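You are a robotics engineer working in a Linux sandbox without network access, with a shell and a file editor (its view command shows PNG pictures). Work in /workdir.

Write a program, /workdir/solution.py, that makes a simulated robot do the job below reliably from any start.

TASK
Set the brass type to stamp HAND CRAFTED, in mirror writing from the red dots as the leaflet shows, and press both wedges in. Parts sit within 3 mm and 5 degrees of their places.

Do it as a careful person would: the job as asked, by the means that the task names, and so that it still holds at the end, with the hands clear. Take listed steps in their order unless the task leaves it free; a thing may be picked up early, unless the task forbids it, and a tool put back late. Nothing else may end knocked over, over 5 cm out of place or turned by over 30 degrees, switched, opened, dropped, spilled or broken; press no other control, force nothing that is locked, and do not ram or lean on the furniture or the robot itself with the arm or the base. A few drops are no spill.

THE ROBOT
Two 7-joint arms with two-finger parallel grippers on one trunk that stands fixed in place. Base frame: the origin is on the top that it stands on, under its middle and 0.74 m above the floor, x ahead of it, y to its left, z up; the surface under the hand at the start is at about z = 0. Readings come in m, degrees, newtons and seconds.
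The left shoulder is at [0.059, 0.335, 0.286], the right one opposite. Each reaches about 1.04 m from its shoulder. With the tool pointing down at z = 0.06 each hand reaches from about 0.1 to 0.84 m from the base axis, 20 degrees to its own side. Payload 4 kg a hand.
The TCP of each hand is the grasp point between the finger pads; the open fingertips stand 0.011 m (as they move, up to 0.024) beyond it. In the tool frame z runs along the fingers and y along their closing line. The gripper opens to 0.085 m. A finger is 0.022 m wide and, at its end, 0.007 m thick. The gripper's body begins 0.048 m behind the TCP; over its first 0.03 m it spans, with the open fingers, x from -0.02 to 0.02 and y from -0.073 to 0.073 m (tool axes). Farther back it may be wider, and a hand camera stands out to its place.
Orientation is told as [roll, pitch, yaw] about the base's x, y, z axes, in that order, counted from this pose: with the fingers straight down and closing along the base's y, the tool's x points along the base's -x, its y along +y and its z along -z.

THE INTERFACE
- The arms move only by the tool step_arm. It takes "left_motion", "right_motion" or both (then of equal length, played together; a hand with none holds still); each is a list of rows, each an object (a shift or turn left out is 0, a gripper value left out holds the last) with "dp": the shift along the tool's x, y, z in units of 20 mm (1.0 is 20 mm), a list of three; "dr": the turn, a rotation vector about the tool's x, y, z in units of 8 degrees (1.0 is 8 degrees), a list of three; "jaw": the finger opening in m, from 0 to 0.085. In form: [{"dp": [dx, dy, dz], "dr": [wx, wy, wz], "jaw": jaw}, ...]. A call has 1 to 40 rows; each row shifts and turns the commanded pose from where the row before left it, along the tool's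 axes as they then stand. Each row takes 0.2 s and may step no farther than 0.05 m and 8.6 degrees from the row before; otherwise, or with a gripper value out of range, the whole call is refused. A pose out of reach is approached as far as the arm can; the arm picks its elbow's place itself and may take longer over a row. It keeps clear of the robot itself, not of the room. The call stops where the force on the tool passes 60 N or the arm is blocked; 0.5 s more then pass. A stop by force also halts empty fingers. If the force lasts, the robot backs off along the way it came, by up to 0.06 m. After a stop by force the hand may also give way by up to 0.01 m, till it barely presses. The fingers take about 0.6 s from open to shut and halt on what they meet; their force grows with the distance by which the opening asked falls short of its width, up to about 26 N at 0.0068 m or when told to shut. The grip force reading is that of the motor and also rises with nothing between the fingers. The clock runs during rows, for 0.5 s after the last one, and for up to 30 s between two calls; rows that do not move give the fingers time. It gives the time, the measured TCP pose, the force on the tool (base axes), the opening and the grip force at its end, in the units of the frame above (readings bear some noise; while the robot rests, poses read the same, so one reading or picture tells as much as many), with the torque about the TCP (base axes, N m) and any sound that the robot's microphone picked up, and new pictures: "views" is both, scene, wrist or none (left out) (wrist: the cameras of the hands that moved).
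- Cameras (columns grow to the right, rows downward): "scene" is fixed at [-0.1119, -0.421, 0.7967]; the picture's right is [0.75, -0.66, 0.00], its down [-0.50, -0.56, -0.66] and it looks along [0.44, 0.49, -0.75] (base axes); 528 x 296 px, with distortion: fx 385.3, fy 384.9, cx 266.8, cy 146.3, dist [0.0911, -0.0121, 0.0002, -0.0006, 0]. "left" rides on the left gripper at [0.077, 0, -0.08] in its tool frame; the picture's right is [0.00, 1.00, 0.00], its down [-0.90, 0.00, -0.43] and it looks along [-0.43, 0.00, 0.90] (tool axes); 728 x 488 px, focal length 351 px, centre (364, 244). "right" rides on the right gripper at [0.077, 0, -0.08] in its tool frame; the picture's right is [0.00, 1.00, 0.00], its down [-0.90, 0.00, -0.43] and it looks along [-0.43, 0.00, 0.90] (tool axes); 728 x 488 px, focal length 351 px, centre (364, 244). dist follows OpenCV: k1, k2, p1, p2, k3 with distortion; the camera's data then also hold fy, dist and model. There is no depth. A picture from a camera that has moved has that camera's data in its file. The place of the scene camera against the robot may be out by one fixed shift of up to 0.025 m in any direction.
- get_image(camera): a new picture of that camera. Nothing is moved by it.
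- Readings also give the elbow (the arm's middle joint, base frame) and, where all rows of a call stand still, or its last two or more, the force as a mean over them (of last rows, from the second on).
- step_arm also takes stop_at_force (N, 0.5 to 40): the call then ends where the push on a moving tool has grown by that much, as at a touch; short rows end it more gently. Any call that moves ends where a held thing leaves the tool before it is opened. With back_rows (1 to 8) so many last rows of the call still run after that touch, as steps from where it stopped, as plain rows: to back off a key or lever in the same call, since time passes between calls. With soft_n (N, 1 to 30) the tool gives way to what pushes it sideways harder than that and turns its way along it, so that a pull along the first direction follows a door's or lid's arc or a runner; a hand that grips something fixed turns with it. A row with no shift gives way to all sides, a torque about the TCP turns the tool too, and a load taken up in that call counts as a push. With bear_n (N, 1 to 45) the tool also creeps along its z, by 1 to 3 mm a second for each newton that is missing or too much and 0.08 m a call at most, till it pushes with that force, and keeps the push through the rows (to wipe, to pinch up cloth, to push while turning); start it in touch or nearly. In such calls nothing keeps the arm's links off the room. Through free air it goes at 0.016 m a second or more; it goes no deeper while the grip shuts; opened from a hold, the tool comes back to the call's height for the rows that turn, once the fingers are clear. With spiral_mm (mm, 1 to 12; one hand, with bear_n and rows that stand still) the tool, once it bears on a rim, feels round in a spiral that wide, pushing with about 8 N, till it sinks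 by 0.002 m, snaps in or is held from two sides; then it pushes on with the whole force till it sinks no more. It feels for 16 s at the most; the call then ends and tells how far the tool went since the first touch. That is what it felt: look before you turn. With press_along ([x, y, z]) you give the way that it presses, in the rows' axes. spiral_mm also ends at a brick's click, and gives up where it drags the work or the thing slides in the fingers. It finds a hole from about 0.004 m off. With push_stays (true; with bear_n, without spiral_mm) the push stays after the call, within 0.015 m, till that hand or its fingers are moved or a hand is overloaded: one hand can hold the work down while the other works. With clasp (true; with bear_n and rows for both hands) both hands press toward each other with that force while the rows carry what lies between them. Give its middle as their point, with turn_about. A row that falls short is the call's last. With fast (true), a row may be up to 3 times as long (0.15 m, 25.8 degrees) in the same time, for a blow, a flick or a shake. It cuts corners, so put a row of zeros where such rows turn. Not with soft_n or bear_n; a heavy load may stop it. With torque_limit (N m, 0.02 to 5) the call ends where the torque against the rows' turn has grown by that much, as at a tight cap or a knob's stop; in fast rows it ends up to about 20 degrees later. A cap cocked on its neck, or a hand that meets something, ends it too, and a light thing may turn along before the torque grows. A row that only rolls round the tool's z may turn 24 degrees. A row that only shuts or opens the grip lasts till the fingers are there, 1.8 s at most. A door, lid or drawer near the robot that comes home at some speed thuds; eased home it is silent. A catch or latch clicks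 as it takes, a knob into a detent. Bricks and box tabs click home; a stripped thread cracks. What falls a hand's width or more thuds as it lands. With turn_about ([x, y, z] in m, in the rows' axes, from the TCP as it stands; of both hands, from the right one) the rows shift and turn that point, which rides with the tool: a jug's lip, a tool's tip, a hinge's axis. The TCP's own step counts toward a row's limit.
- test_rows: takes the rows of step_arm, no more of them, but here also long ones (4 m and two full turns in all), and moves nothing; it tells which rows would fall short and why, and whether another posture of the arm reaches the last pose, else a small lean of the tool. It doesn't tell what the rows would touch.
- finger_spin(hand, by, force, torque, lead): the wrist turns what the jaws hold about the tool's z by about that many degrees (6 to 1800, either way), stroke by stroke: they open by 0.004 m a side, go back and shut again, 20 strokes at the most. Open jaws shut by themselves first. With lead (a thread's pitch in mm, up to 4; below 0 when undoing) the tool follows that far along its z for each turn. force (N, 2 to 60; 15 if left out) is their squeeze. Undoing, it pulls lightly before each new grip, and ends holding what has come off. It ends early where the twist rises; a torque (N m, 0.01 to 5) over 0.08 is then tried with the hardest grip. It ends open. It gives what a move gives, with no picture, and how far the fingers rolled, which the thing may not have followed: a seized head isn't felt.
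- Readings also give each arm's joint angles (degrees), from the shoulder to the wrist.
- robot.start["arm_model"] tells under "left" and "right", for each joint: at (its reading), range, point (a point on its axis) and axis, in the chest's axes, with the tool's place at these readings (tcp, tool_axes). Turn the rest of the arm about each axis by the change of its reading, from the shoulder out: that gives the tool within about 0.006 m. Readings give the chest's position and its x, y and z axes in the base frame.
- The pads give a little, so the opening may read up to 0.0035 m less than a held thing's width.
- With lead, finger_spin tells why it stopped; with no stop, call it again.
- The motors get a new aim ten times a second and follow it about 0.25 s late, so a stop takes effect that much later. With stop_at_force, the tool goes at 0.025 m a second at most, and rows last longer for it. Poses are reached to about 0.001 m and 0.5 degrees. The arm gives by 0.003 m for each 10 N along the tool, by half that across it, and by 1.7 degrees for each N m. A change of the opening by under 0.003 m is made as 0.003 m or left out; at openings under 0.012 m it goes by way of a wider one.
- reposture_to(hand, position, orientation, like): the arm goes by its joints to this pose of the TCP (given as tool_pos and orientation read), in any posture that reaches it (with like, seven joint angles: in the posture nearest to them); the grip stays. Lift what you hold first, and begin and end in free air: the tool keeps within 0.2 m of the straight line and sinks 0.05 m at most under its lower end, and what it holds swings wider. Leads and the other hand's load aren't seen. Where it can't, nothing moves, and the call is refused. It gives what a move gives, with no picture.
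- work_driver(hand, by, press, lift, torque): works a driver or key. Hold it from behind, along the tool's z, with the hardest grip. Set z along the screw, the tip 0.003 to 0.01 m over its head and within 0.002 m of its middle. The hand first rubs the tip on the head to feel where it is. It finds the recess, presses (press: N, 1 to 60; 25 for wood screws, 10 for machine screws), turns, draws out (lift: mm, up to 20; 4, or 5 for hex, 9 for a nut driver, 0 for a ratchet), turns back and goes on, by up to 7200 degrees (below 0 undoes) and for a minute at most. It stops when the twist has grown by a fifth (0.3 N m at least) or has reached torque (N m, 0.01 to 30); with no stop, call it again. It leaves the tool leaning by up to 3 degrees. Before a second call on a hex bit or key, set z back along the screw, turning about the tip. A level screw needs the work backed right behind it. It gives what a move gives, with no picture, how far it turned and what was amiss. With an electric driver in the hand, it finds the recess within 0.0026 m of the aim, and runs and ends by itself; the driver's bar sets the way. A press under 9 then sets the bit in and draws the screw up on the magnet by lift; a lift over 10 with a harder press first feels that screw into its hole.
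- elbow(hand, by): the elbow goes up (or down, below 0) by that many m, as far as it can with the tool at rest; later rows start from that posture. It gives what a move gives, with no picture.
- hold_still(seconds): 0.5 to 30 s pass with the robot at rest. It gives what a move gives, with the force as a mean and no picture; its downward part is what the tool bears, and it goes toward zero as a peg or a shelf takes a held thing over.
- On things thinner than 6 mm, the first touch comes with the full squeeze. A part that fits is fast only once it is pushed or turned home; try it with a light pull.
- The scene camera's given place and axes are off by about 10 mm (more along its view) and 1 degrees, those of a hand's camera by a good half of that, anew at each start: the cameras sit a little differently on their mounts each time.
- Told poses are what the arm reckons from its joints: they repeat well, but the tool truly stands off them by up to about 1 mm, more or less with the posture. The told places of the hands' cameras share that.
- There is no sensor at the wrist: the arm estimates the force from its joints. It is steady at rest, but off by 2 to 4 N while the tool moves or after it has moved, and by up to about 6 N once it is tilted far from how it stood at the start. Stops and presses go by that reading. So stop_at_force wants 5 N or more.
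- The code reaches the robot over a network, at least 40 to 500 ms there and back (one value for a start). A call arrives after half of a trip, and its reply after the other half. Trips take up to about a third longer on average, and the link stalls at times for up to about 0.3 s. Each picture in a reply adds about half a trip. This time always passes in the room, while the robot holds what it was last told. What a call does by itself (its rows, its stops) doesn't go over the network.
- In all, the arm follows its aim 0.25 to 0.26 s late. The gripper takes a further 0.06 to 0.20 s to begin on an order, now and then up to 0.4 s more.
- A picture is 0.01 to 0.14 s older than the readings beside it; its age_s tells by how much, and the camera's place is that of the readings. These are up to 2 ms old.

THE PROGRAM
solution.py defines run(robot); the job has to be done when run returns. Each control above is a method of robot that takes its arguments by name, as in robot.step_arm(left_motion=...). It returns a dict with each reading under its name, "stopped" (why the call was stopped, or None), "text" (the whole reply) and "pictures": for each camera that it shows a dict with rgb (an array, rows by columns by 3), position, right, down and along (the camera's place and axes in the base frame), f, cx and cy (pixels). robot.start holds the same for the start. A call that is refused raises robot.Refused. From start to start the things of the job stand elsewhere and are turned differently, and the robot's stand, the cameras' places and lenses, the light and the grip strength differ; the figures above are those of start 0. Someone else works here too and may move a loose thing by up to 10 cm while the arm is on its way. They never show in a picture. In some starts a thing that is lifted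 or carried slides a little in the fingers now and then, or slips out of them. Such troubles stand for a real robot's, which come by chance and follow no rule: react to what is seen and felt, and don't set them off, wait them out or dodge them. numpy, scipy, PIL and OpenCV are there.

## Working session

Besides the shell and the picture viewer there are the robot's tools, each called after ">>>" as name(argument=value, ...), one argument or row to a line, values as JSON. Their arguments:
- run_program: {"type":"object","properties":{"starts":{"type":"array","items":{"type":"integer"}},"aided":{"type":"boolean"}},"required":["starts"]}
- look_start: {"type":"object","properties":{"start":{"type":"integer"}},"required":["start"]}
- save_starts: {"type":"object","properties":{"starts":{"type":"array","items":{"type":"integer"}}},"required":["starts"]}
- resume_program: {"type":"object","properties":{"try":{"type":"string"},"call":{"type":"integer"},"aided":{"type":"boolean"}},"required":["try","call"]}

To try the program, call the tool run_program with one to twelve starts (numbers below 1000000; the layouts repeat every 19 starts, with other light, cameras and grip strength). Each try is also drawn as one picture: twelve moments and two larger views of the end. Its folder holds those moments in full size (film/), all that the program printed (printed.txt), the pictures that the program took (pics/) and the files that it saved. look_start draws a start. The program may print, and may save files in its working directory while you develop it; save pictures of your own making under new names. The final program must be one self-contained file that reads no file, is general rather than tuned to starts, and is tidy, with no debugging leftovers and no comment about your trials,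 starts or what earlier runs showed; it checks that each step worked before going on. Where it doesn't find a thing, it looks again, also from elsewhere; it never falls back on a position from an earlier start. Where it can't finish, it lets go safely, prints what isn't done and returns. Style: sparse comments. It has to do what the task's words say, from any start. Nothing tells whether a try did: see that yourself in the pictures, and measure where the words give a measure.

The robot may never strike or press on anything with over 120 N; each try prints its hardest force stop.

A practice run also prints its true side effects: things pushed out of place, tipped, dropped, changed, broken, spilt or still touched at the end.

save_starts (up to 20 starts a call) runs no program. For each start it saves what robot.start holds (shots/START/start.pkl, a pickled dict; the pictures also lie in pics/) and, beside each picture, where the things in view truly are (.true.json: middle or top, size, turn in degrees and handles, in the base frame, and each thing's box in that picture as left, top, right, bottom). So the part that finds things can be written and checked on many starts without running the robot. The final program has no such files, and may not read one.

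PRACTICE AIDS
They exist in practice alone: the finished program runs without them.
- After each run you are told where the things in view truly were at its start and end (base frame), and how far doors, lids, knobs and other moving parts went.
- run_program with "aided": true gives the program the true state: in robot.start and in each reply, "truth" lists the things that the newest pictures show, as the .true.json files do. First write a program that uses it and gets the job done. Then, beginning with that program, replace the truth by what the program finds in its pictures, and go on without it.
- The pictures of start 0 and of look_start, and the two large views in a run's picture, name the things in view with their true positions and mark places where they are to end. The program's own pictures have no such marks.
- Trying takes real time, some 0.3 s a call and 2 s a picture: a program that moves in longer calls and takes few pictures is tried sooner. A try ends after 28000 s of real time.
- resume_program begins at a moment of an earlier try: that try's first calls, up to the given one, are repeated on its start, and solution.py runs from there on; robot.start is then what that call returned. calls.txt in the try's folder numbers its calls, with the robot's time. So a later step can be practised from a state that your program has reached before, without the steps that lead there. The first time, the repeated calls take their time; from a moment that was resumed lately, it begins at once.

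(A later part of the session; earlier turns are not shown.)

View /workdir/m.png

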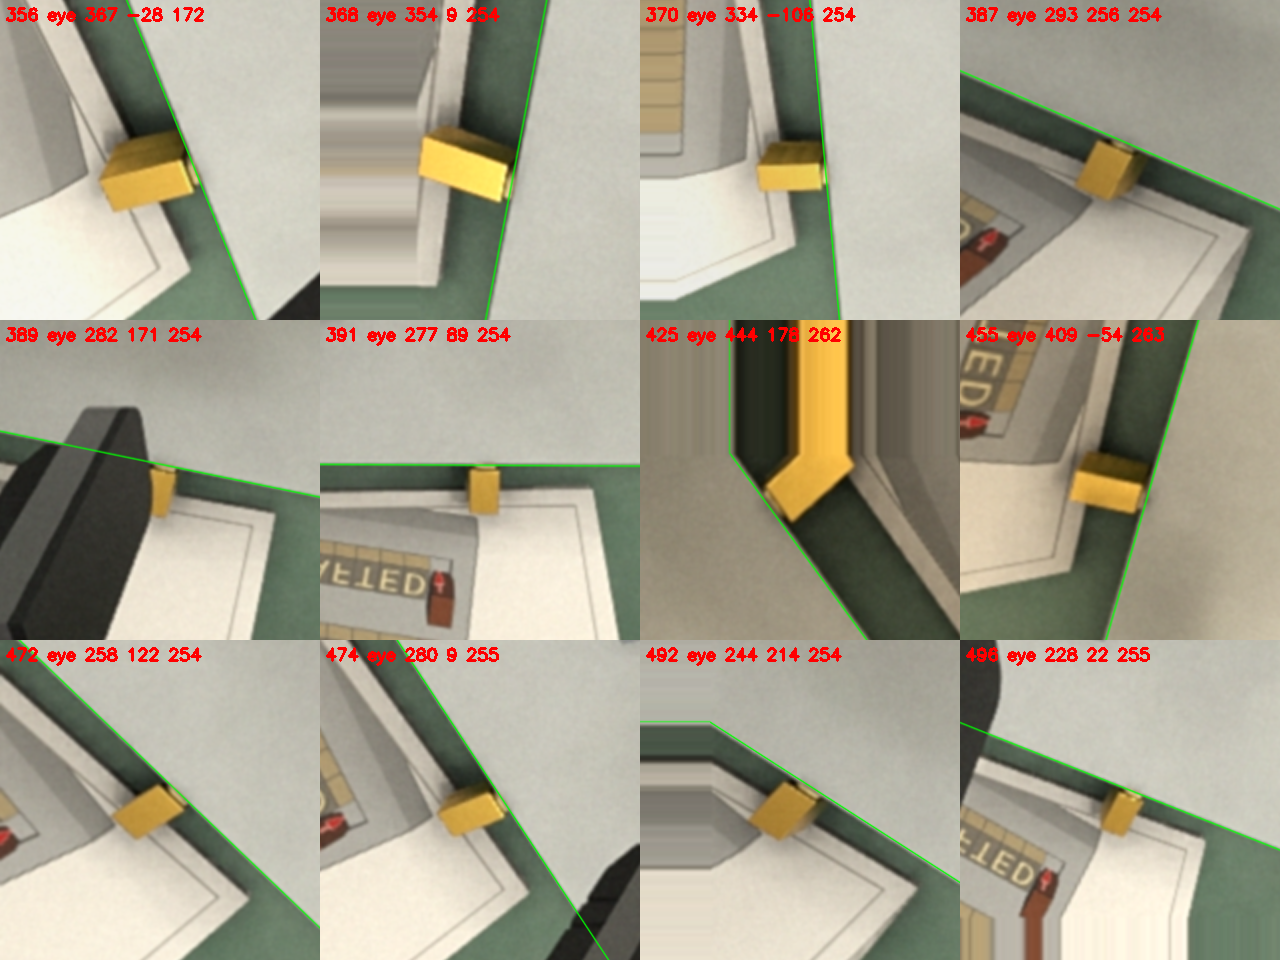

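```bash
cd /workdir; wc -l dev/src/*; ls runs | tail -8; sed -n 1,200p runs/020_start33/dbg.txt | cut -c1-220 | tail -90
```

```text
  149 dev/src/10_geom.py
  129 dev/src/20_parts.py
  146 dev/src/30_hand.py
  169 dev/src/40_view.py
  149 dev/src/45_finder.py
  188 dev/src/50_scene.py
  191 dev/src/60_mover.py
  188 dev/src/70_handler.py
  276 dev/src/80_job.py
 1585 total
019_start26
019_start27
019_start31
020_start26
020_start27
020_start29
020_start30
020_start33
258 holder [ 0.1 -0.1  0. ] 0.89
258 set C 0.98 [ 0.1 -0.5  0. ] 0.1
258 ---- t 544.9 [7, 1] 1 cpu 23
262 inspected R ('R', array([ 481.5, -221.4,   23. ]), array([0., 0., 1.]), 0.99)
269 grip R [ 0.6 -0.  -0. ] 0.77
269 holder [ 1.3 -0.1  0. ] 0.78
271 down 0.2 [-1.1 -1.2  5.5]
274 slid -1.1 [-0.5  5.2 -0.5]
278 holder [ 0.3 -0.   0. ] 0.87
278 set R 0.99 [0.2 0.2 0. ] 0.2
278 ---- t 583.8 [7, 2] 1 cpu 24
281 inspected A ('A', array([200.9,  63.6,  11. ]), array([0., 0., 1.]), 0.98)
288 grip A [ 0.4 -0.2  0. ] 0.83
288 holder [-0.1 -0.3  0. ] 0.83
290 down -0.3 [-0.1 -0.3  2.3]
292 slid -0.2 [ 0.5  4.  -1. ]
296 holder [-0.1  0.1  0. ] 0.8
296 set A 0.99 [ 0.2 -0.2  0. ] 0.1
296 ---- t 621.0 [7, 3] 1 cpu 25
299 inspected F ('F', array([275.1,  89.8,  23. ]), array([0., 0., 1.]), 0.99)
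308 grip F [ 0.3  0.1 -0. ] 0.94
308 holder [0.2 0.2 0. ] 0.79
310 down -0.3 [ 0.4 -1.6  4.7]
312 slid -0.4 [ 1.2  2.  -0.2]
316 holder [0. 0. 0.] 0.78
316 set F 0.98 [-0.1  0.   0. ] 0.0
316 ---- t 659.5 [7, 4] 1 cpu 26
319 inspected T ('T', array([432.3, -70.8,  23. ]), array([0., 0., 1.]), 0.99)
328 grip T [-0.   0.1 -0. ] 0.94
328 holder [-0.1  0.2  0. ] 0.83
330 down 0.1 [-0.8 -1.1  5.4]
332 slid -0.3 [ 0.5  2.4 -0.3]
336 holder [ 0.2 -0.   0. ] 0.8
336 set T 0.97 [ 0.2 -0.3  0. ] 0.3
336 ---- t 696.8 [7, 5] 1 cpu 27
340 inspected E ('E', array([399.4, 176.1,  23. ]), array([0., 0., 1.]), 0.97)
347 grip E [0.7 0.4 0. ] 0.8
347 holder [-1.4 -0.4  0. ] 0.8
349 down 0.1 [-1.3  1.   4.5]
352 slid -1.3 [-0.2  6.5 -0.3]
356 holder [-0.1 -0.4  0. ] 0.82
356 set E 0.97 [ 0.5 -0.2  0. ] 0.4
356 ---- t 734.2 [7, 6] 1 cpu 28
359 inspected D None
359 ---- t 740.8 [7, 6] 1 cpu 28
382 inspected D None
382 ---- t 789.2 [7, 6] 1 cpu 33
415 TROUBLE no letter D is to be seen
415 ---- t 862.7 [7, 6] 1 cpu 40
430 TROUBLE no letter D is to be seen
430 ---- t 892.8 [7, 6] 1 cpu 44
446 TROUBLE no letter D is to be seen
446 ---- t 925.1 [7, 6] 1 cpu 48
465 inspected D None
465 ---- t 969.5 [7, 6] 1 cpu 53
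487 inspected D None
487 ---- t 1017.3 [7, 6] 1 cpu 59
524 TROUBLE no letter D is to be seen
524 ---- t 1099.9 [7, 6] 1 cpu 67
541 inspected D None
541 ---- t 1141.0 [7, 6] 1 cpu 70
563 inspected D None
563 ---- t 1194.7 [7, 6] 1 cpu 75
585 inspected D None
585 ---- t 1245.5 [7, 6] 1 cpu 80
618 TROUBLE no letter D is to be seen
618 ---- t 1332.2 [7, 6] 1 cpu 88
636 inspected D None
636 ---- t 1376.7 [7, 6] 1 cpu 92
658 inspected D None
658 ---- t 1429.6 [7, 6] 1 cpu 98
680 inspected D None
680 ---- t 1488.8 [7, 6] 1 cpu 102
702 inspected D None
702 ---- t 1549.8 [7, 6] 1 cpu 107
729 inspected D None
729 ---- t 1620.7 [7, 6] 1 cpu 113
751 inspected D None
751 ---- t 1675.4 [7, 6] 1 cpu 119
773 inspected D None
773 ---- t 1724.4 [7, 6] 1 cpu 124
806 TROUBLE no letter D is to be seen
806 ---- t 1805.3 [7, 6] 1 cpu 133
822 TROUBLE no letter D is to be seen
822 ---- t 1850.8 [7, 6] 1 cpu 136
838 TROUBLE no letter D is to be seen
838 ---- t 1893.6 [7, 6] 1 cpu 140
855 inspected D None
855 ---- t 1935.6 [7, 6] 1 cpu 145
876 inspected D None
```

```bash
cd /workdir; cat dev/src/10_geom* dev/src/20_parts* dev/src/30_hand*
```

```text
"""Sets HAND CRAFTED in the type holder and locks both rows with their wedges.

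Lengths are in mm and angles in degrees; poses are 4 x 4 matrices in the base frame.
"""
import collections
import functools
import itertools

import cv2
import numpy as np
from scipy.spatial.transform import Rotation

X, Y, Z = np.eye(3)


class Trouble(Exception):
    """A step did not work out."""


# ---------------------------------------------------------------- geometry

def turn(vector):
    return cv2.Rodrigues(np.radians(np.asarray(vector, float)))[0]


def turn_of(matrix):
    return np.degrees(Rotation.from_matrix(matrix[:3, :3]).as_rotvec())


def spin(angle):
    return frame(axes=turn(Z * angle))


def frame(place=(0, 0, 0), axes=np.eye(3)):
    pose = np.eye(4)
    pose[:3, :3], pose[:3, 3] = axes, place
    return pose


def inverse(pose):
    return frame(-pose[:3, :3].T @ pose[:3, 3], pose[:3, :3].T)


def carry(pose, points):
    return np.asarray(points, float) @ pose[:3, :3].T + pose[:3, 3]


def carry_each(poses, points):
    return points @ poses[:, :3, :3].swapaxes(1, 2) + poses[:, None, :3, 3]


def shifted(poses, by):
    poses = poses.copy()
    poses[..., :3, 3] += by
    return poses


def nudged(pose, step):
    """The pose shifted by step[:3] and turned about its own origin by step[3:], in the outer axes."""
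    return frame(pose[:3, 3] + step[:3], turn(step[3:]) @ pose[:3, :3])


def apart(a, b):
    return np.linalg.norm(a[:3, 3] - b[:3, 3]), np.linalg.norm(turn_of(inverse(a) @ b))


def wrap(angle):
    return (angle + 180) % 360 - 180


def heading(vector):
    return np.degrees(np.arctan2(vector[1], vector[0]))


DOWN = np.diag([-1.0, 1.0, -1.0])


def tool_pose(place, yaw, pitch=0.0, roll=0.0):
    """Positive pitch raises the camera's side of the hand."""
    return frame(place, turn(Z * yaw) @ turn(Y * pitch) @ turn(X * roll) @ DOWN)


def tool_angles(pose):
    return Rotation.from_matrix(pose[:3, :3] @ DOWN).as_euler('xyz', degrees=True)[::-1]


def corners(low, high):
    return np.array(list(itertools.product(*zip(low, high))), float)


def outline(x0, x1, y0, y1, z):
    ring = np.array([(x0, y0, z), (x1, y0, z), (x1, y1, z), (x0, y1, z)], float)
    return np.stack([ring, np.roll(ring, -1, 0)], 1)


def skin(low, high, spacing):
    """Points spread over the surface of a box."""
    lines = [np.linspace(a, b, int(np.ceil(abs(b - a) / spacing)) + 1) for a, b in zip(low, high)]
    grid = np.stack(np.meshgrid(*lines, indexing='ij'), -1)
    outer = np.ones(grid.shape[:3], bool)
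    outer[1:-1, 1:-1, 1:-1] = False
    return grid[outer]


def lattice(half_x, half_y, spacing):
    x, y = (np.arange(-int(half / spacing), int(half / spacing) + 1) * spacing for half in (half_x, half_y))
    return np.stack([*np.meshgrid(x, y), np.zeros((len(y), len(x)))], -1)


def standard(values):
    values = values - values.mean(-1, keepdims=True)
    return values / (np.linalg.norm(values, axis=-1, keepdims=True) + 1e-6)


def box_distance(points, pose, half):
    over = np.abs((points - pose[:3, 3]) @ pose[:3, :3]) - half
    return np.linalg.norm(np.maximum(over, 0), axis=-1) + np.minimum(over.max(-1), 0)


def solid(low, high, margin, axes=np.eye(4)):
    """A box to keep clear of: its pose, its half sizes and the room to leave round it."""
    return axes @ frame(np.add(low, high) / 2), np.abs(np.subtract(high, low)) / 2, margin


def clearances(points, radii, solids):
    """For each set of balls, the room left to each solid, up to 30."""
    room = np.full((len(points), len(solids)), 30.0)
    middles = points.mean(0)
    sway = np.linalg.norm(points - middles, axis=2).max(0) + radii
    for k, (pose, half, margin) in enumerate(solids):
        near = box_distance(middles, pose, half) - sway - margin < 30
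        if near.any():
            room[:, k] = np.minimum((box_distance(points[:, near], pose, half) - radii[near]).min(1) - margin, 30)
    return room


def adjust(misses, spread, noise=0.4, rounds=4, start=None, probe=1e-3):
    """Robust least squares about zero; spread is how far each unknown is expected to be off."""
    spread = np.asarray(spread, float)
    x, free = np.zeros(len(spread)) if start is None else start.copy(), np.flatnonzero(spread)
    for _ in range(rounds):
        miss = misses(x)
        slopes = np.stack([(misses(x + probe * np.eye(len(x))[i]) - miss) / probe for i in free], 1)
        scale = max(noise, 1.5 * np.median(np.abs(miss)))
        weighted = slopes.T / (scale ** 2 + miss ** 2)
        prior = spread[free] ** -2.0
        x[free] -= np.linalg.solve(weighted @ slopes + np.diag(prior), weighted @ miss + prior * x[free])
    return x

# ---------------------------------------------------------------- the parts

class Prism:
    """A convex profile in the x-z plane, drawn out along y."""

    def __init__(self, profile, depth):
        ring, n = np.array(profile, float), len(profile)
        self.points = np.array([(x, y, z) for y in (-depth / 2, depth / 2) for x, z in ring])
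        run = np.roll(ring, -1, 0) - ring
        self.normals = np.array([(dz, 0, -dx) / np.hypot(dx, dz) for dx, dz in run] + [-Y, Y])
        self.anchors = self.points[list(range(n)) + [0, n]]
        links = [(i, n + i, (i - 1) % n, i) for i in range(n)]
        links += [(k * n + i, k * n + (i + 1) % n, i, n + k) for k in (0, 1) for i in range(n)]
        self.edges, self.sides = self.points[np.array(links)[:, :2]], np.array(links)[:, 2:]
        self.half = np.abs(self.points).max(0)

    def facing(self, eye):
        return ((eye - self.anchors) * self.normals).sum(1) > 0

    def seen_edges(self, eye):
        return self.edges[self.facing(eye)[self.sides].any(1)]


def slab(width, depth, bottom, top):
    return Prism([(-width / 2, bottom), (width / 2, bottom), (width / 2, top), (-width / 2, top)], depth)


# The frames of board and holder lie in their tops, with x toward the red dots.
BOARD_TOP = 12.0
BOARD = slab(762.0, 280.5, -BOARD_TOP, 0)
BOARD_RIM = outline(*np.outer(BOARD.half[:2], (-1, 1)).ravel(), 0)
BOARD_RIM = np.concatenate([np.stack([ends[:-1], ends[1:]], 1) for ends in np.linspace(*BOARD_RIM.swapaxes(0, 1), 9, axis=1)])
HOLDER_TOP = BOARD_TOP + 20.0
HOLDER = slab(129.0, 89.8, BOARD_TOP - HOLDER_TOP, 0)
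SLOT_LENGTH, SLOT_WIDTH, SLOT_DEPTH = 105.5, 16.7, 9.0
ROW_Y = (22.15, -22.15)
DOTS = np.array([(59.0, y, 0) for y in ROW_Y])
RIMS = np.concatenate([outline(-SLOT_LENGTH / 2, SLOT_LENGTH / 2, y - SLOT_WIDTH / 2, y + SLOT_WIDTH / 2, 0)
                       for y in ROW_Y])

# The type faces as seen from above, in tenths of a mm; * is the diamond.
ROWS = ('*HAND*', 'CRAFTED')
GLYPHS = {
    '*': ['0 51 -51 0 0 -51 51 0'],
    'A': ['-15 60 -58 -60 -32 -60 -22 -30 22 -30 32 -60 58 -60 15 60', '0 36 16 -9 -16 -9'],
    'B': ['53 60 -13 60 -39 50 -47 28 -33 4 -53 -18 -48 -45 -19 -60 53 -60',
          '27 -9 27 -39 -17 -39 -27 -24 -12 -9', '27 39 27 12 -10 12 -21 25 -10 39'],
    'C': ['-24 57 -46 42 -54 26 -31 19 -15 38 13 37 28 17 28 -17 14 -38 -17 -37 -33 -17 -55 -27 -32 -54 0 -60 '
          '40 -45 55 -4 51 28 40 45 20 58'],
    'D': ['53 60 0 60 -35 48 -53 10 -44 -37 -11 -60 53 -60', '27 39 27 -39 -6 -38 -25 -19 -27 14 -10 37'],
    'E': ['49 60 -45 60 -45 39 22 39 22 11 -40 11 -40 -9 22 -9 22 -39 -49 -39 -49 -60 49 -60'],
    'F': ['44 60 -44 60 -44 39 17 39 17 5 -42 5 -42 -16 17 -16 17 -60 44 -60'],
    'H': ['52 60 25 60 25 12 -25 12 -25 60 -52 60 -52 -60 -25 -60 -25 -10 25 -10 25 -60 52 -60'],
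    'N': ['-51 60 -51 -60 -20 -60 27 22 27 -60 51 -60 51 60 20 60 -27 -22 -27 60'],
    'O': ['0 60 -42 45 -59 0 -42 -45 0 -60 42 -45 59 0 42 45', '0 39 24 28 32 0 24 -28 0 -39 -24 -28 -32 0 -24 28'],
    'P': ['50 60 -16 60 -38 51 -50 24 -42 -3 -18 -18 23 -18 23 -60 50 -60', '23 39 23 4 -13 4 -23 22 -11 39'],
    'R': ['55 60 -14 60 -41 49 -50 22 -42 0 -25 -12 -56 -60 -27 -60 0 -15 28 -15 28 -60 55 -60',
          '28 39 28 7 -15 7 -24 23 -12 39'],
    'T': ['-52 60 -52 39 -13 39 -13 -60 13 -60 13 39 52 39 52 60'],
}
WIDTHS = {'*': 19.3, 'A': 14.3, 'B': 13.2, 'C': 13.7, 'D': 13.3, 'E': 12.4, 'F': 11.8, 'H': 12.9, 'N': 12.9,
          'O': 14.4, 'P': 12.5, 'R': 13.7, 'T': 12.9}
DEPTH, HEIGHT, GLYPH_Z, RELIEF = 16.0, 22.0, 11.8, 2.1
WEDGE, BRASS = 'wedge', 'brass'
SYMMETRIC = ('*', 'H', 'N', 'O', WEDGE)
BODIES = {letter: slab(width, DEPTH, -HEIGHT / 2, GLYPH_Z - RELIEF) for letter, width in WIDTHS.items()}
BODIES[WEDGE] = Prism([(-3.5, -10.5), (3.5, -10.5), (6, -3.5), (6, 10.5), (-6, 10.5), (-6, -3.5)], DEPTH)
LUMP = slab(26.0, 26.0, -8, 8)
UPRIGHT, ON_SIDE, ON_FRONT, INVERTED = np.eye(3), turn(Y * 90), turn(X * 90), turn(X * 180)


def name_of(kind):
    return {WEDGE: 'wedge', BRASS: 'block', '*': 'diamond'}.get(kind, 'letter ' + kind)


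class Part:
    """A type block or a wedge. Its x runs along the row and its z toward its top."""

    def __init__(self, kind, body, pose, fit=0.0, detail=0.0):
        self.kind, self.body, self.pose = kind, body, pose
        self.fit, self.detail = fit, detail

    @property
    def name(self):
        return name_of(self.kind)

    @property
    def half(self):
        return self.body.half

    @property
    def place(self):
        return self.pose[:3, 3]

    @property
    def upright(self):
        return self.pose[2, 2] > 0.9

    def worth(self):
        return self.detail + 5 * (self.kind in GLYPHS)

    def hull(self):
        return carry(self.pose, corners(-self.half, self.half))


@functools.lru_cache(None)
def glyph_image(letter):
    image = np.zeros((201, 201), np.uint8)
    cv2.fillPoly(image, [np.array(ring.split(), np.int32).reshape(-1, 2) + 100 for ring in GLYPHS[letter]], 1)
    return cv2.GaussianBlur(image.astype(np.float32), (0, 0), 6)


def glyph_at(letter, points):
    spots = np.round(points[..., :2] * 10).astype(int) + 100
    return glyph_image(letter)[spots[..., 1], spots[..., 0]]


def stencil(letter, yaw):
    points = DISC @ turn(Z * yaw)
    on_face = (np.abs(points[:, :2]) < (WIDTHS[letter] / 2 - 0.7, DEPTH / 2 - 1)).all(1)
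    values = np.zeros(len(DISC))
    values[on_face] = standard(glyph_at(letter, points[on_face]))
    return values, on_face


DISC = lattice(9, 9, 1).reshape(-1, 3)
DISC = DISC[np.linalg.norm(DISC, axis=1) < 9.5]
POSED = [(letter, yaw) for letter in GLYPHS for yaw in range(0, 180 if letter in SYMMETRIC else 360, 10)]
STENCILS, FACES = np.array([stencil(*posed) for posed in POSED], np.float32).transpose(1, 2, 0)
# ---------------------------------------------------------------- the hand and the arm

PAD_HALF = 11.0
WRIST = np.array([0, 0, -309.5])
CAMERA_MOUNT = frame((77, 0, -80), turn(Y * -25.5) @ turn(Z * 90))
HAND_BALLS = np.array([(0, 0, z, 40) for z in (-85, -110, -140, -180, -220, -260)]
                      + [(50, y, -172, 28) for y in (-22, 22)] + [(80, 0, -88, 30), (50, 0, -110, 22)], float)
ARM_RADII = np.array([50] * 3 + [52] * 2 + [48] * 3 + [45] * 2, float)


def finger_reach(opening):
    return np.sqrt(57.5 ** 2 - (opening / 2 - 5.5) ** 2) - 33.2


def finger_boxes(opening):
    tip, inner = finger_reach(opening), opening / 2
    steps = ((PAD_HALF, 7.5, 0, 38), (9, 13, 15, 38), (19, 16, 37, 75), (12, 35, 43, 75))
    return [((-wide, side * inner, tip - back), (wide, side * (inner + thick), tip - front))
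            for wide, thick, front, back in steps for side in (-1, 1)]


def hand_balls(opening, spacing, load=np.zeros((0, 3))):
    points = np.concatenate([skin(*box, spacing * (1 + k // 2 / 2)) for k, box in enumerate(finger_boxes(opening))]
                            + [load])
    return np.r_[points, HAND_BALLS[:, :3]], np.r_[np.zeros(len(points)), HAND_BALLS[:, 3]]


def line(start, goal, stride=30.0):
    step = np.r_[goal[:3, 3] - start[:3, 3], turn_of(goal @ inverse(start))]
    count = int(max(np.linalg.norm(step[:3]) / stride, np.linalg.norm(step[3:]) / 6)) + 1
    return [nudged(start, step * (k + 1) / count) for k in range(count)]


class Arm:
    def __init__(self, robot, side):
        self.robot, self.side = robot, side
        start = robot.start
        model = start['arm_model'][side]
        chest = frame(np.array(start['chest position']) * 1000, np.array(start['chest axes']).T)
        self.zero, self.limits = np.array(model['at']), np.array(model['range'])
        self.pivots = carry(chest, np.array(model['point']) * 1000)
        self.axes = np.array(model['axis']) @ chest[:3, :3].T
        self.rest = chest @ frame(np.array(model['tcp']) * 1000, np.array(model['tool_axes']).T)
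        self.base = self.pivots[0] * (1, 1, 0)
        self.sign = 1 if self.base[1] > 0 else -1
        self.mount, self.load, self.snapped = CAMERA_MOUNT, np.zeros((0, 3)), False
        self.read(start)
        self.aim = self.pose

    def read(self, reply):
        roll, pitch, yaw = reply[self.side + '_orientation']
        self.pose = tool_pose(np.array(reply[self.side + '_tool_pos']) * 1000, yaw, pitch, roll)
        self.joints = np.array(reply[self.side + '_joint angles'])
        self.opening = reply[self.side + '_opening'] * 1000
        self.force = np.array(reply[self.side + '_wrist_force'])
        self.stopped = reply['stopped']
        self.snapped |= 'snap' in str(reply.get('heard'))

    def forward(self, joints):
        """Tool poses, joint places and joint axes for many sets of joint angles."""
        turns = Rotation.from_rotvec((np.radians(joints - self.zero)[..., None] * self.axes).reshape(-1, 3))
        turns = turns.as_matrix().reshape(-1, 7, 3, 3)
        chain = np.tile(np.eye(4), (len(turns), 1, 1))
        pivots, axes = np.zeros((2, len(turns), 7, 3))
        for k in range(7):
            pivots[:, k] = chain[:, :3, :3] @ self.pivots[k] + chain[:, :3, 3]
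            axes[:, k] = chain[:, :3, :3] @ self.axes[k]
            chain[:, :3, :3] = chain[:, :3, :3] @ turns[:, k]
            chain[:, :3, 3] = pivots[:, k] - chain[:, :3, :3] @ self.pivots[k]
        return chain @ self.rest, pivots, axes

    def links(self, joints):
        """Tool poses and the middles of the balls that stand for the arm."""
        poses, pivots, axes = self.forward(joints)
        shoulder, elbow, wrist = (pivots[:, k] for k in (1, 3, 5))
        return poses, np.stack([shoulder + (elbow - shoulder) * share for share in (0.35, 0.55, 0.75)]
                               + [elbow + axes[:, 3] * side for side in (-25, 25)]
                               + [elbow + (wrist - elbow) * share for share in (0.25, 0.5, 0.75)]
                               + [wrist + axes[:, 5] * side for side in (-15, 15)], 1)

    def solve(self, goals, joints):
        """Joint angles that reach the goals, with the third joint as given, and whether they are of use."""
        joints, free = joints.copy(), [0, 1, 3, 4, 5, 6]
        for _ in range(16):
            poses, pivots, axes = self.forward(joints)
            wrists = carry_each(poses, WRIST[None])
            miss = np.c_[(carry_each(goals, WRIST[None]) - wrists)[:, 0] / 300,
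                         Rotation.from_matrix(goals[:, :3, :3] @ poses[:, :3, :3].swapaxes(1, 2)).as_rotvec()]
            slopes = np.concatenate([np.cross(axes, wrists - pivots) / 300, axes], 2)[:, free]
            step = np.linalg.solve(slopes @ slopes.swapaxes(1, 2) + 1e-4 * np.eye(6), slopes @ miss[..., None])
            joints[:, free] += np.clip(np.degrees(step[..., 0]), -30, 30)
        joints = wrap(joints)
        inside = (joints > self.limits[:, 0] + 4) & (joints < self.limits[:, 1] - 4)
        return joints, (np.linalg.norm(miss, axis=1) < 0.003) & inside.all(1) & (np.abs(joints[:, 5]) > 10)

    def bend_to(self, places, joints):
        """The postures next to these that put the tool at the height of these places, and as near them as can be."""
        weights = np.array([0.15, 0.15, 1])
        for _ in range(8):
            poses, pivots, axes = self.forward(joints)
            slopes = np.cross(axes, poses[:, None, :3, 3] - pivots) * weights
            misses = (places - poses[:, :3, 3]) * weights
            pull = np.linalg.solve(slopes.swapaxes(1, 2) @ slopes + 4000 * np.eye(3), misses[..., None])
            joints = np.clip(joints + np.degrees(slopes @ pull)[..., 0], *(self.limits + (7, -7)).T)
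        return joints

    def seeds(self, goals):
        """First guesses for each goal, with the elbow swung both ways and the wrist bent both ways."""
        guesses = []
        for goal in goals:
            bearing = heading(carry(goal, WRIST) - self.base)
            roll = 180 + self.sign * (bearing - tool_angles(goal)[0])
            guesses.append([(0.75 * swing - self.sign * bearing, 25, swing, 110, 0, bend, wrap(roll))
                            for swing in (0, 25, -25, 50, -50) for bend in (50, -30)])
        return np.array(guesses)

    def play(self, path, jaw=None, settle=1, **options):
        steps = [inverse(a) @ b for a, b in zip([self.aim] + path, path)]
        rows = [{'dp': (step[:3, 3] / 20).tolist(), 'dr': (turn_of(step) / 8).tolist()} for step in steps]
        rows += [{} for _ in range(settle)]
        if jaw is not None:
            rows[0]['jaw'] = float(jaw) / 1000
        reply = self.robot.step_arm(**{self.side + '_motion': rows}, **options)
        self.read(reply)
        self.aim = self.pose if self.stopped else (path or [self.aim])[-1]
        return reply

    def slide(self, goal, stride=30.0, **options):
        self.play(line(self.aim, goal, stride), **options)

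    def lift(self, height, **options):
        self.slide(shifted(self.aim, Z * height), **options)

    def jaws(self, opening):
        self.play([], jaw=opening)

    def repose(self, pose, joints):
        yaw, pitch, roll = tool_angles(pose)
        self.read(self.robot.reposture_to(hand=self.side, position=(pose[:3, 3] / 1000).tolist(),
                                          orientation=[roll, pitch, yaw], like=joints.tolist()))
        self.aim = self.pose if self.stopped else pose

    def look(self, opening=None):
        if opening and abs(opening - self.opening) > 5:
            self.jaws(opening)
        return View(self.play([], views='wrist')['pictures'][self.side], self)
```

```bash
cd /workdir; cat dev/src/40_view* dev/src/45_finder*
```

```text
# ---------------------------------------------------------------- pictures

class View:
    """A picture of a hand camera with the pose that it was taken from."""

    def __init__(self, picture, arm):
        self.arm, self.tool, self.opening = arm, arm.pose, arm.opening
        self.focal, self.centre = picture['f'], np.array([picture['cx'], picture['cy']]) - 0.5
        self.rgb = cv2.GaussianBlur(np.asarray(picture['rgb'], np.float32), (0, 0), 0.6)
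        self.grey, self.root = cv2.cvtColor(self.rgb, cv2.COLOR_RGB2GRAY), np.sqrt(self.rgb + 4)
        self.size = np.array(self.rgb.shape[1::-1])
        self.mount(arm.mount)

    def mount(self, mount):
        self.camera = self.tool @ mount
        self.eye, self.to_camera = self.camera[:3, 3], inverse(self.camera)
        self.fingers = self.hidden = self.cover([carry(self.tool, corners(*box)) for box in finger_boxes(self.opening)], 2)

    def balance(self, white):
        red, green, blue = (self.rgb * white.mean() / white).transpose(2, 0, 1)
        self.warmth = (red - blue) / (red + blue + 10)
        self.redness = (red - green) / (red + green + 10)

    def project(self, points):
        seen = carry(self.to_camera, points)
        return seen[..., :2] / np.maximum(seen[..., 2:], 5) * self.focal + self.centre

    def on_level(self, pixels, z):
        flat = (np.asarray(pixels, float) - self.centre) / self.focal
        rays = np.concatenate([flat, np.ones_like(flat[..., :1])], -1) @ self.camera[:3, :3].T
        return self.eye + rays * (z - self.eye[2]) / np.minimum(rays[..., 2:], -0.05)

    def scale(self, point):
        return self.focal / max(carry(self.to_camera, point)[2], 5)

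    def slant(self, point):
        """Tangent of the angle from the vertical at which a point is seen."""
        if carry(self.to_camera, point)[2] < 20:
            return np.inf
        return np.linalg.norm((self.eye - point)[:2]) / max(self.eye[2] - point[2], 1)

    def gap(self, a, b):
        return np.linalg.norm(self.on_level(self.project(a), b[2]) - b)

    def sample(self, image, pixels):
        grid = np.asarray(pixels, np.float32).reshape(-1, pixels.shape[-2], 2)
        values = cv2.remap(image, grid, None, cv2.INTER_LINEAR, borderMode=cv2.BORDER_REPLICATE)
        return values.reshape(pixels.shape[:-1] + image.shape[2:])

    def cover(self, bodies, margin):
        """Mask of the pixels that these convex bodies take up."""
        mask = np.zeros(self.rgb.shape[:2], np.uint8)
        for points in bodies:
            fill_hull(mask, self.project(points), 1)
        return cv2.dilate(mask, np.ones((2 * margin + 1,) * 2, np.uint8)) > 0

    def shows(self, pixels):
        spots = np.round(pixels).astype(int)
        inside = ((spots >= 1) & (spots < self.size - 1)).all(-1)
        spots = np.clip(spots, 0, self.size - 1)
        return inside & ~self.hidden[spots[..., 1], spots[..., 0]]

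    def trace(self, pose, edges, reach, spacing=11, rising=False):
        """Looks for the picture's edges beside the model's: model points, their pixels, normals, tries."""
        ends = self.project(carry(pose, edges))
        runs = ends[:, 1] - ends[:, 0]
        lengths = np.linalg.norm(runs, axis=1)
        counts = np.where(lengths > 7, np.clip(np.round(lengths / spacing), 1, 20), 0).astype(int)
        owner = np.repeat(np.arange(len(edges)), counts)
        parts = ((np.arange(len(owner)) - (np.cumsum(counts) - counts)[owner] + 0.5) / counts[owner])[:, None]
        points = edges[owner, 0] * (1 - parts) + edges[owner, 1] * parts
        along = runs[owner] / lengths[owner, None]
        normals = along[:, ::-1] * (-1, 1)
        middles = self.project(carry(pose, points))
        offsets = np.arange(-reach - 2, reach + 2.1, 0.5)
        grid = (middles[:, None, None] + offsets[:, None, None] * normals[:, None, None]
                + np.linspace(-0.3, 0.3, 5)[:, None] * spacing * along[:, None, None])
        keep = self.shows(grid[:, np.abs(offsets) <= 1.5]).all((1, 2))
        if not keep.any():
            return points[keep], middles[keep], normals[keep], 0
        points, middles, normals, grid = points[keep], middles[keep], normals[keep], grid[keep]
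        profile = self.sample(self.root, grid).mean(2)
        change = profile[:, 2:] - profile[:, :-2]
        slope = np.maximum(change.sum(2), 0) / np.sqrt(3) if rising else np.linalg.norm(change, axis=2)
        offsets = offsets[1:-1]
        peak = (slope[:, 1:-1] >= slope[:, 2:]) & (slope[:, 1:-1] >= slope[:, :-2])
        best = 1 + (slope[:, 1:-1] * peak * np.exp(-0.5 * (offsets[1:-1] / reach) ** 2)).argmax(1)
        before, top, after = (slope[np.arange(len(best)), best + k] for k in (-1, 0, 1))
        found = (top > 0.2) & (top >= before) & (top >= after)
        offset = offsets[best] + 0.25 * (after - before) / np.maximum(2 * top - before - after, 1e-6)
        return points[found], (middles + offset[:, None] * normals)[found], normals[found], len(found)


def fill_hull(mask, pixels, value):
    hull = cv2.convexHull(np.round(np.clip(pixels, -3000, 3000) * 8).astype(np.int32))
    cv2.fillConvexPoly(mask, hull, value, shift=3)


def fit_edges(tracer, pose, spread, reaches, axes=np.eye(4)):
    """Moves a pose until the model's edges lie on the pictures'. Returns it and the share that do."""
    start, back = inverse(axes) @ pose, axes
    step = np.zeros(6)
    for reach in reaches:
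        marks = tracer(back @ nudged(start, step), reach)
        tries = sum(mark[-1] for mark in marks)
        if sum(len(mark[1]) for mark in marks) < 5:
            return pose, 0.0

        def misses(x):
            trial = back @ nudged(start, x)
            return np.concatenate([((view.project(carry(trial, points)) - pixels) * normals).sum(1)
                                   for view, points, pixels, normals, _ in marks])

        step = adjust(misses, spread, start=step)
    return back @ nudged(start, step), np.sum(np.exp(-misses(step) ** 2)) / tries


def holder_tracer(view):
    def tracer(pose, reach):
        marks = [(view, *view.trace(pose, RIMS, reach, rising=True))]
        if reach <= 3 or marks[0][-1] < 20:
            marks.append((view, *view.trace(pose, HOLDER.seen_edges(carry(inverse(pose), view.eye)), reach)))
        return marks
    return tracer


def red_dots(view):
    red, green, blue = view.rgb.transpose(2, 0, 1)
    mask = (red > 1.55 * green + 5) & (red > 1.55 * blue + 5)
    count, _, stats, middles = cv2.connectedComponentsWithStats(mask.astype(np.uint8))
    dots = []
    for area, middle in zip(stats[1:, cv2.CC_STAT_AREA], middles[1:]):
        place = view.on_level(middle, HOLDER_TOP)
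        if 4 < area / view.scale(place) ** 2 < 50:
            dots.append(place)
    return dots


def find_holder(view, contents=()):
    """The holder's pose from its two dots and its slots, or None."""
    best, best_share = None, 0.6
    for a, b in itertools.permutations(red_dots(view), 2):
        if abs(np.linalg.norm(a - b) / (ROW_Y[0] - ROW_Y[1]) - 1) < 0.15:
            axes = turn(Z * (heading(a - b) - 90))
            pose = frame((a + b) / 2 - axes @ DOTS.mean(0), axes)
            view.hidden = view.fingers | view.cover([carry(pose, hull) for hull in contents], 5)
            pose, share = fit_edges(holder_tracer(view), pose, (5, 5, 6, 1, 1, 3), (7, 5, 3, 2))
            view.hidden = view.fingers
            if (share > best_share and view.shows(view.project(carry(pose, RIMS.mean(1)))).mean() > 0.6
                    and max(map(view.gap, carry(pose, DOTS), (a, b))) < 2.5):
                best, best_share = pose, share
    return best


def level_holder(pose):
    return frame(np.r_[pose[:2, 3], HOLDER_TOP], turn(Z * heading(pose[:, 0])))


def calibrate(sightings, holder):
    """The camera's true mount and the holder's pose, from the holder as seen from several sides."""
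    marks = HOLDER.points[HOLDER.points[:, 2] == 0] * 0.7

    def misses(x):
        mount, true = nudged(CAMERA_MOUNT, x[:6]), carry(nudged(holder, x[6:]), marks)
        return np.ravel([carry(tool @ mount @ seen, marks) - true for tool, seen in sightings])

    x = adjust(misses, (8, 8, 12, 1, 1, 1, 20, 20, 0, 0, 0, 5), rounds=8)
    return nudged(CAMERA_MOUNT, x[:6]), nudged(holder, x[6:]), np.abs(misses(x)).mean()

# ---------------------------------------------------------------- finding parts

def match_glyph(view, letter, pose, spread=(2, 2, 0, 0, 0, 30), axes=np.eye(4)):
    """Moves a block until its glyph lies on the picture's. Returns the pose and how alike they are."""
    face = lattice(WIDTHS[letter] / 2, DEPTH / 2, 0.5).reshape(-1, 3) + Z * GLYPH_Z
    rays = face - carry(inverse(pose), view.eye)
    behind = face - rays * RELIEF / np.minimum(rays[:, 2:], -1)
    face = face[(np.abs(behind[:, :2]) < BODIES[letter].half[:2] - 0.7).all(1) | (glyph_at(letter, face) > 0.7)]
    shown = view.shows(view.project(carry(pose, face)))
    if shown.mean() < 0.85:
        return pose, 0.0
    face, start = face[shown], inverse(axes) @ pose
    wanted = standard(glyph_at(letter, face))

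    def misses(x):
        seen = view.sample(view.grey, view.project(carry(axes @ nudged(start, x), face)))
        return 10 * (standard(seen) - wanted)

    step = adjust(misses, spread, noise=1.0, rounds=6, probe=0.25)
    return axes @ nudged(start, step), 1 - np.sum(misses(step) ** 2) / 200


def body_tracer(views, body):
    def tracer(pose, reach):
        return [(view, *view.trace(pose, body.seen_edges(carry(inverse(pose), view.eye)), reach, 4))
                for view in views]
    return tracer


def square_up(view, part):
    """Diamond and O look alike from several sides, so their blocks' outlines have to tell."""
    turns = (0, 90) if part.kind == '*' else range(0, 180, 20)
    fits = [fit_edges(body_tracer([view], part.body), part.pose @ frame(axes=turn(Z * angle)),
                      (0.4, 0.4, 0, 0, 0, 6), (3, 2)) for angle in turns]
    part.pose = max(fits, key=lambda fit: fit[1])[0]


def read_glyphs(view, pixels, level):
    """The upright blocks whose faces lie among these pixels."""
    spots = view.on_level(pixels, level + HEIGHT / 2 + GLYPH_Z)
    low, high = spots.min(0), spots.max(0)
    grid = lattice(*((high - low)[:2] / 2 + 11), 1) + (low + high) / 2
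    patch = view.sample(view.grey, view.project(grid))
    region = np.zeros(patch.shape, np.uint8)
    fill_hull(region, (spots - grid[0, 0])[:, :2], 1)
    cells = np.argwhere(cv2.erode(region, np.ones((3, 3), np.uint8)))[:, ::-1]
    around = cells[:, None] + DISC[:, :2].astype(int)
    seen = patch[around[..., 1], around[..., 0]]
    alike = seen @ STENCILS / np.sqrt(np.maximum(seen ** 2 @ FACES - (seen @ FACES) ** 2 / FACES.sum(0), 1e4))
    found = []
    while len(cells) and alike.max() > 0.6:
        near = np.linalg.norm(cells - cells[alike.max(1).argmax()], axis=1)
        local = np.where(near[:, None] < 3.5, alike, 0)
        best, tried, fits = local.max(0), [], []
        for k in np.argsort(-best):
            if len(tried) == 5 or best[k] < best.max() - 0.15:
                break
            (letter, yaw), cell = POSED[k], cells[local[:, k].argmax()]
            if not any(letter == other and abs(wrap(yaw - angle)) < 35 for other, angle in tried):
                tried.append(POSED[k])
                pose = frame(grid[cell[1], cell[0]] - Z * GLYPH_Z, turn(Z * yaw))
                fits.append((letter, *match_glyph(view, letter, pose)))
        letter, pose, fit = max(fits, key=lambda trial: trial[2])
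        if fit > 0.91:
            found.append(Part(letter, BODIES[letter], pose, fit, view.scale(pose[:3, 3])))
            if letter in '*O':
                square_up(view, found[-1])
        keep = near > (10 if fit > 0.91 else 4)
        cells, alike = cells[keep], alike[keep]
    return found


COMPASS = np.stack([np.cos(np.arange(32) * np.pi / 16), np.sin(np.arange(32) * np.pi / 16)], 1)
SHAPES = {WEDGE: [(BODIES[WEDGE], rest) for rest in (ON_SIDE, ON_FRONT, UPRIGHT, INVERTED)],
          BRASS: [(BODIES[letter], rest) for letter in 'EC*' for rest in (ON_SIDE, ON_FRONT, INVERTED)]}


def resting(body, axes, place, level):
    return frame(np.r_[place[:2], level + np.abs(axes[2]) @ body.half], axes)


def match_outline(view, pixels, others, level, kind):
    """The wedge or fallen block that best fills these pixels, and by how much it misses."""
    reach = pixels @ COMPASS.T
    beyond = pixels[reach.argmax(0)] + 3 * COMPASS
    whole = view.shows(beyond) & (view.sample(others, beyond) < 0.1)
    middle = view.on_level(pixels.mean(0), level + 8)
    if whole.mean() < 0.6:
        return Part(kind, LUMP, resting(LUMP, UPRIGHT, middle, level)), np.inf
    ways, reach = COMPASS[whole], reach.max(0)[whole]
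    solver, trials = np.linalg.pinv(ways), []
    for (body, rest), yaw in itertools.product(SHAPES[kind], range(0, 180, 10)):
        pose = resting(body, turn(Z * yaw) @ rest, middle, level)
        miss = reach - (view.project(carry(pose, body.points)) @ ways.T).max(0)
        shift = solver @ miss
        miss = (miss - ways @ shift) / view.scale(middle)
        place = view.on_level(view.project(pose[:3, 3]) + shift, pose[2, 3])
        trials.append((miss.std() + 0.4 * abs(miss.mean()), body, frame(place, pose[:3, :3])))
    miss, body, pose = min(trials, key=lambda trial: trial[0])
    return Part(kind, body, pose, 0, view.scale(middle) * whole.mean() * (miss < 1.3)), miss


def side_faces(view, part, things):
    """The upright faces in view: their normals and their contrast, which only the type face has."""
    eye = carry(inverse(part.pose), view.eye)
    for axis, sign in itertools.product(np.flatnonzero(np.abs(part.pose[2, :3]) < 0.5), (-1, 1)):
        normal = np.eye(3)[axis] * sign
        if normal @ eye > 0.33 * np.linalg.norm(eye):
            spots = np.roll(lattice(*np.roll(part.half, -1 - axis)[:2] - 2.9, 1).reshape(-1, 3), axis + 1, 1)
            places = carry(part.pose, spots + normal * part.half)
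            rays = places[:, None] + (view.eye - places)[:, None] * np.linspace(0.005, 0.25, 25)[:, None]
            free = view.shows(view.project(places)) & (clearances(rays, np.zeros(25), things).min(1) > 1.5)
            if free.mean() > 0.55:
                grey = view.sample(view.grey, view.project(places[free]))
                plane = np.c_[spots[free], np.ones(len(grey))]
                even = plane @ np.linalg.lstsq(plane, grey, rcond=None)[0]
                yield part.pose[:3, :3] @ normal, np.abs(grey - even).mean() / grey.mean()


def study(views, part, level, things):
    """How a wedge or a fallen block lies, from its edges and faces in these pictures. Returns it and its rival."""
    flat = heading(part.pose[:3, np.abs(part.pose[2, :3]).argmin()])
    starts = [Part(part.kind, body, resting(body, turn(Z * (flat + 90 * quarter)) @ rest, part.place, level))
              for (body, rest), quarter in itertools.product(SHAPES[part.kind], range(4))]
    poses, fits = np.zeros((len(views), len(starts), 4, 4)), np.zeros((len(views), len(starts)))
    for i, view in enumerate(views):
        for k, start in enumerate(starts):
            pose = frame(view.on_level(view.project(part.place), start.place[2]), start.pose[:3, :3])
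            poses[i, k], fits[i, k] = fit_edges(body_tracer([view], start.body), pose, (2, 2, 0, 0, 0, 12), (6, 4, 2))
        k = fits[i].argmax()
        for normal, contrast in side_faces(view, Part(part.kind, starts[k].body, poses[i, k]), things):
            if part.kind == BRASS and not 0.08 < contrast < 0.13:
                fits[i] -= 0.5 * len(views) * ((poses[i, :, :3, 2] @ normal > 0.7) != (contrast > 0.1))
    trials = [Part(part.kind, start.body, frame(poses[:, k, :3, 3].mean(0), poses[fits[:, k].argmax(), k, :3, :3]),
                   fits[:, k].mean(), part.detail) for k, start in enumerate(starts)]
    trials.sort(key=lambda trial: -trial.fit)
    return trials[0], next(trial for trial in trials if trial.pose[:3, 2] @ trials[0].pose[:3, 2] < 0.7)


def blobs(mask):
    mask = cv2.morphologyEx(mask.astype(np.uint8), cv2.MORPH_OPEN, np.ones((3, 3), np.uint8))
    count, labels = cv2.connectedComponents(mask)
    return [np.argwhere(labels == label)[:, ::-1] for label in range(1, count)]


def marked(view, pixels):
    mask = np.zeros(view.grey.shape, np.float32)
    mask[pixels[:, 1], pixels[:, 0]] = 1
    return mask
```

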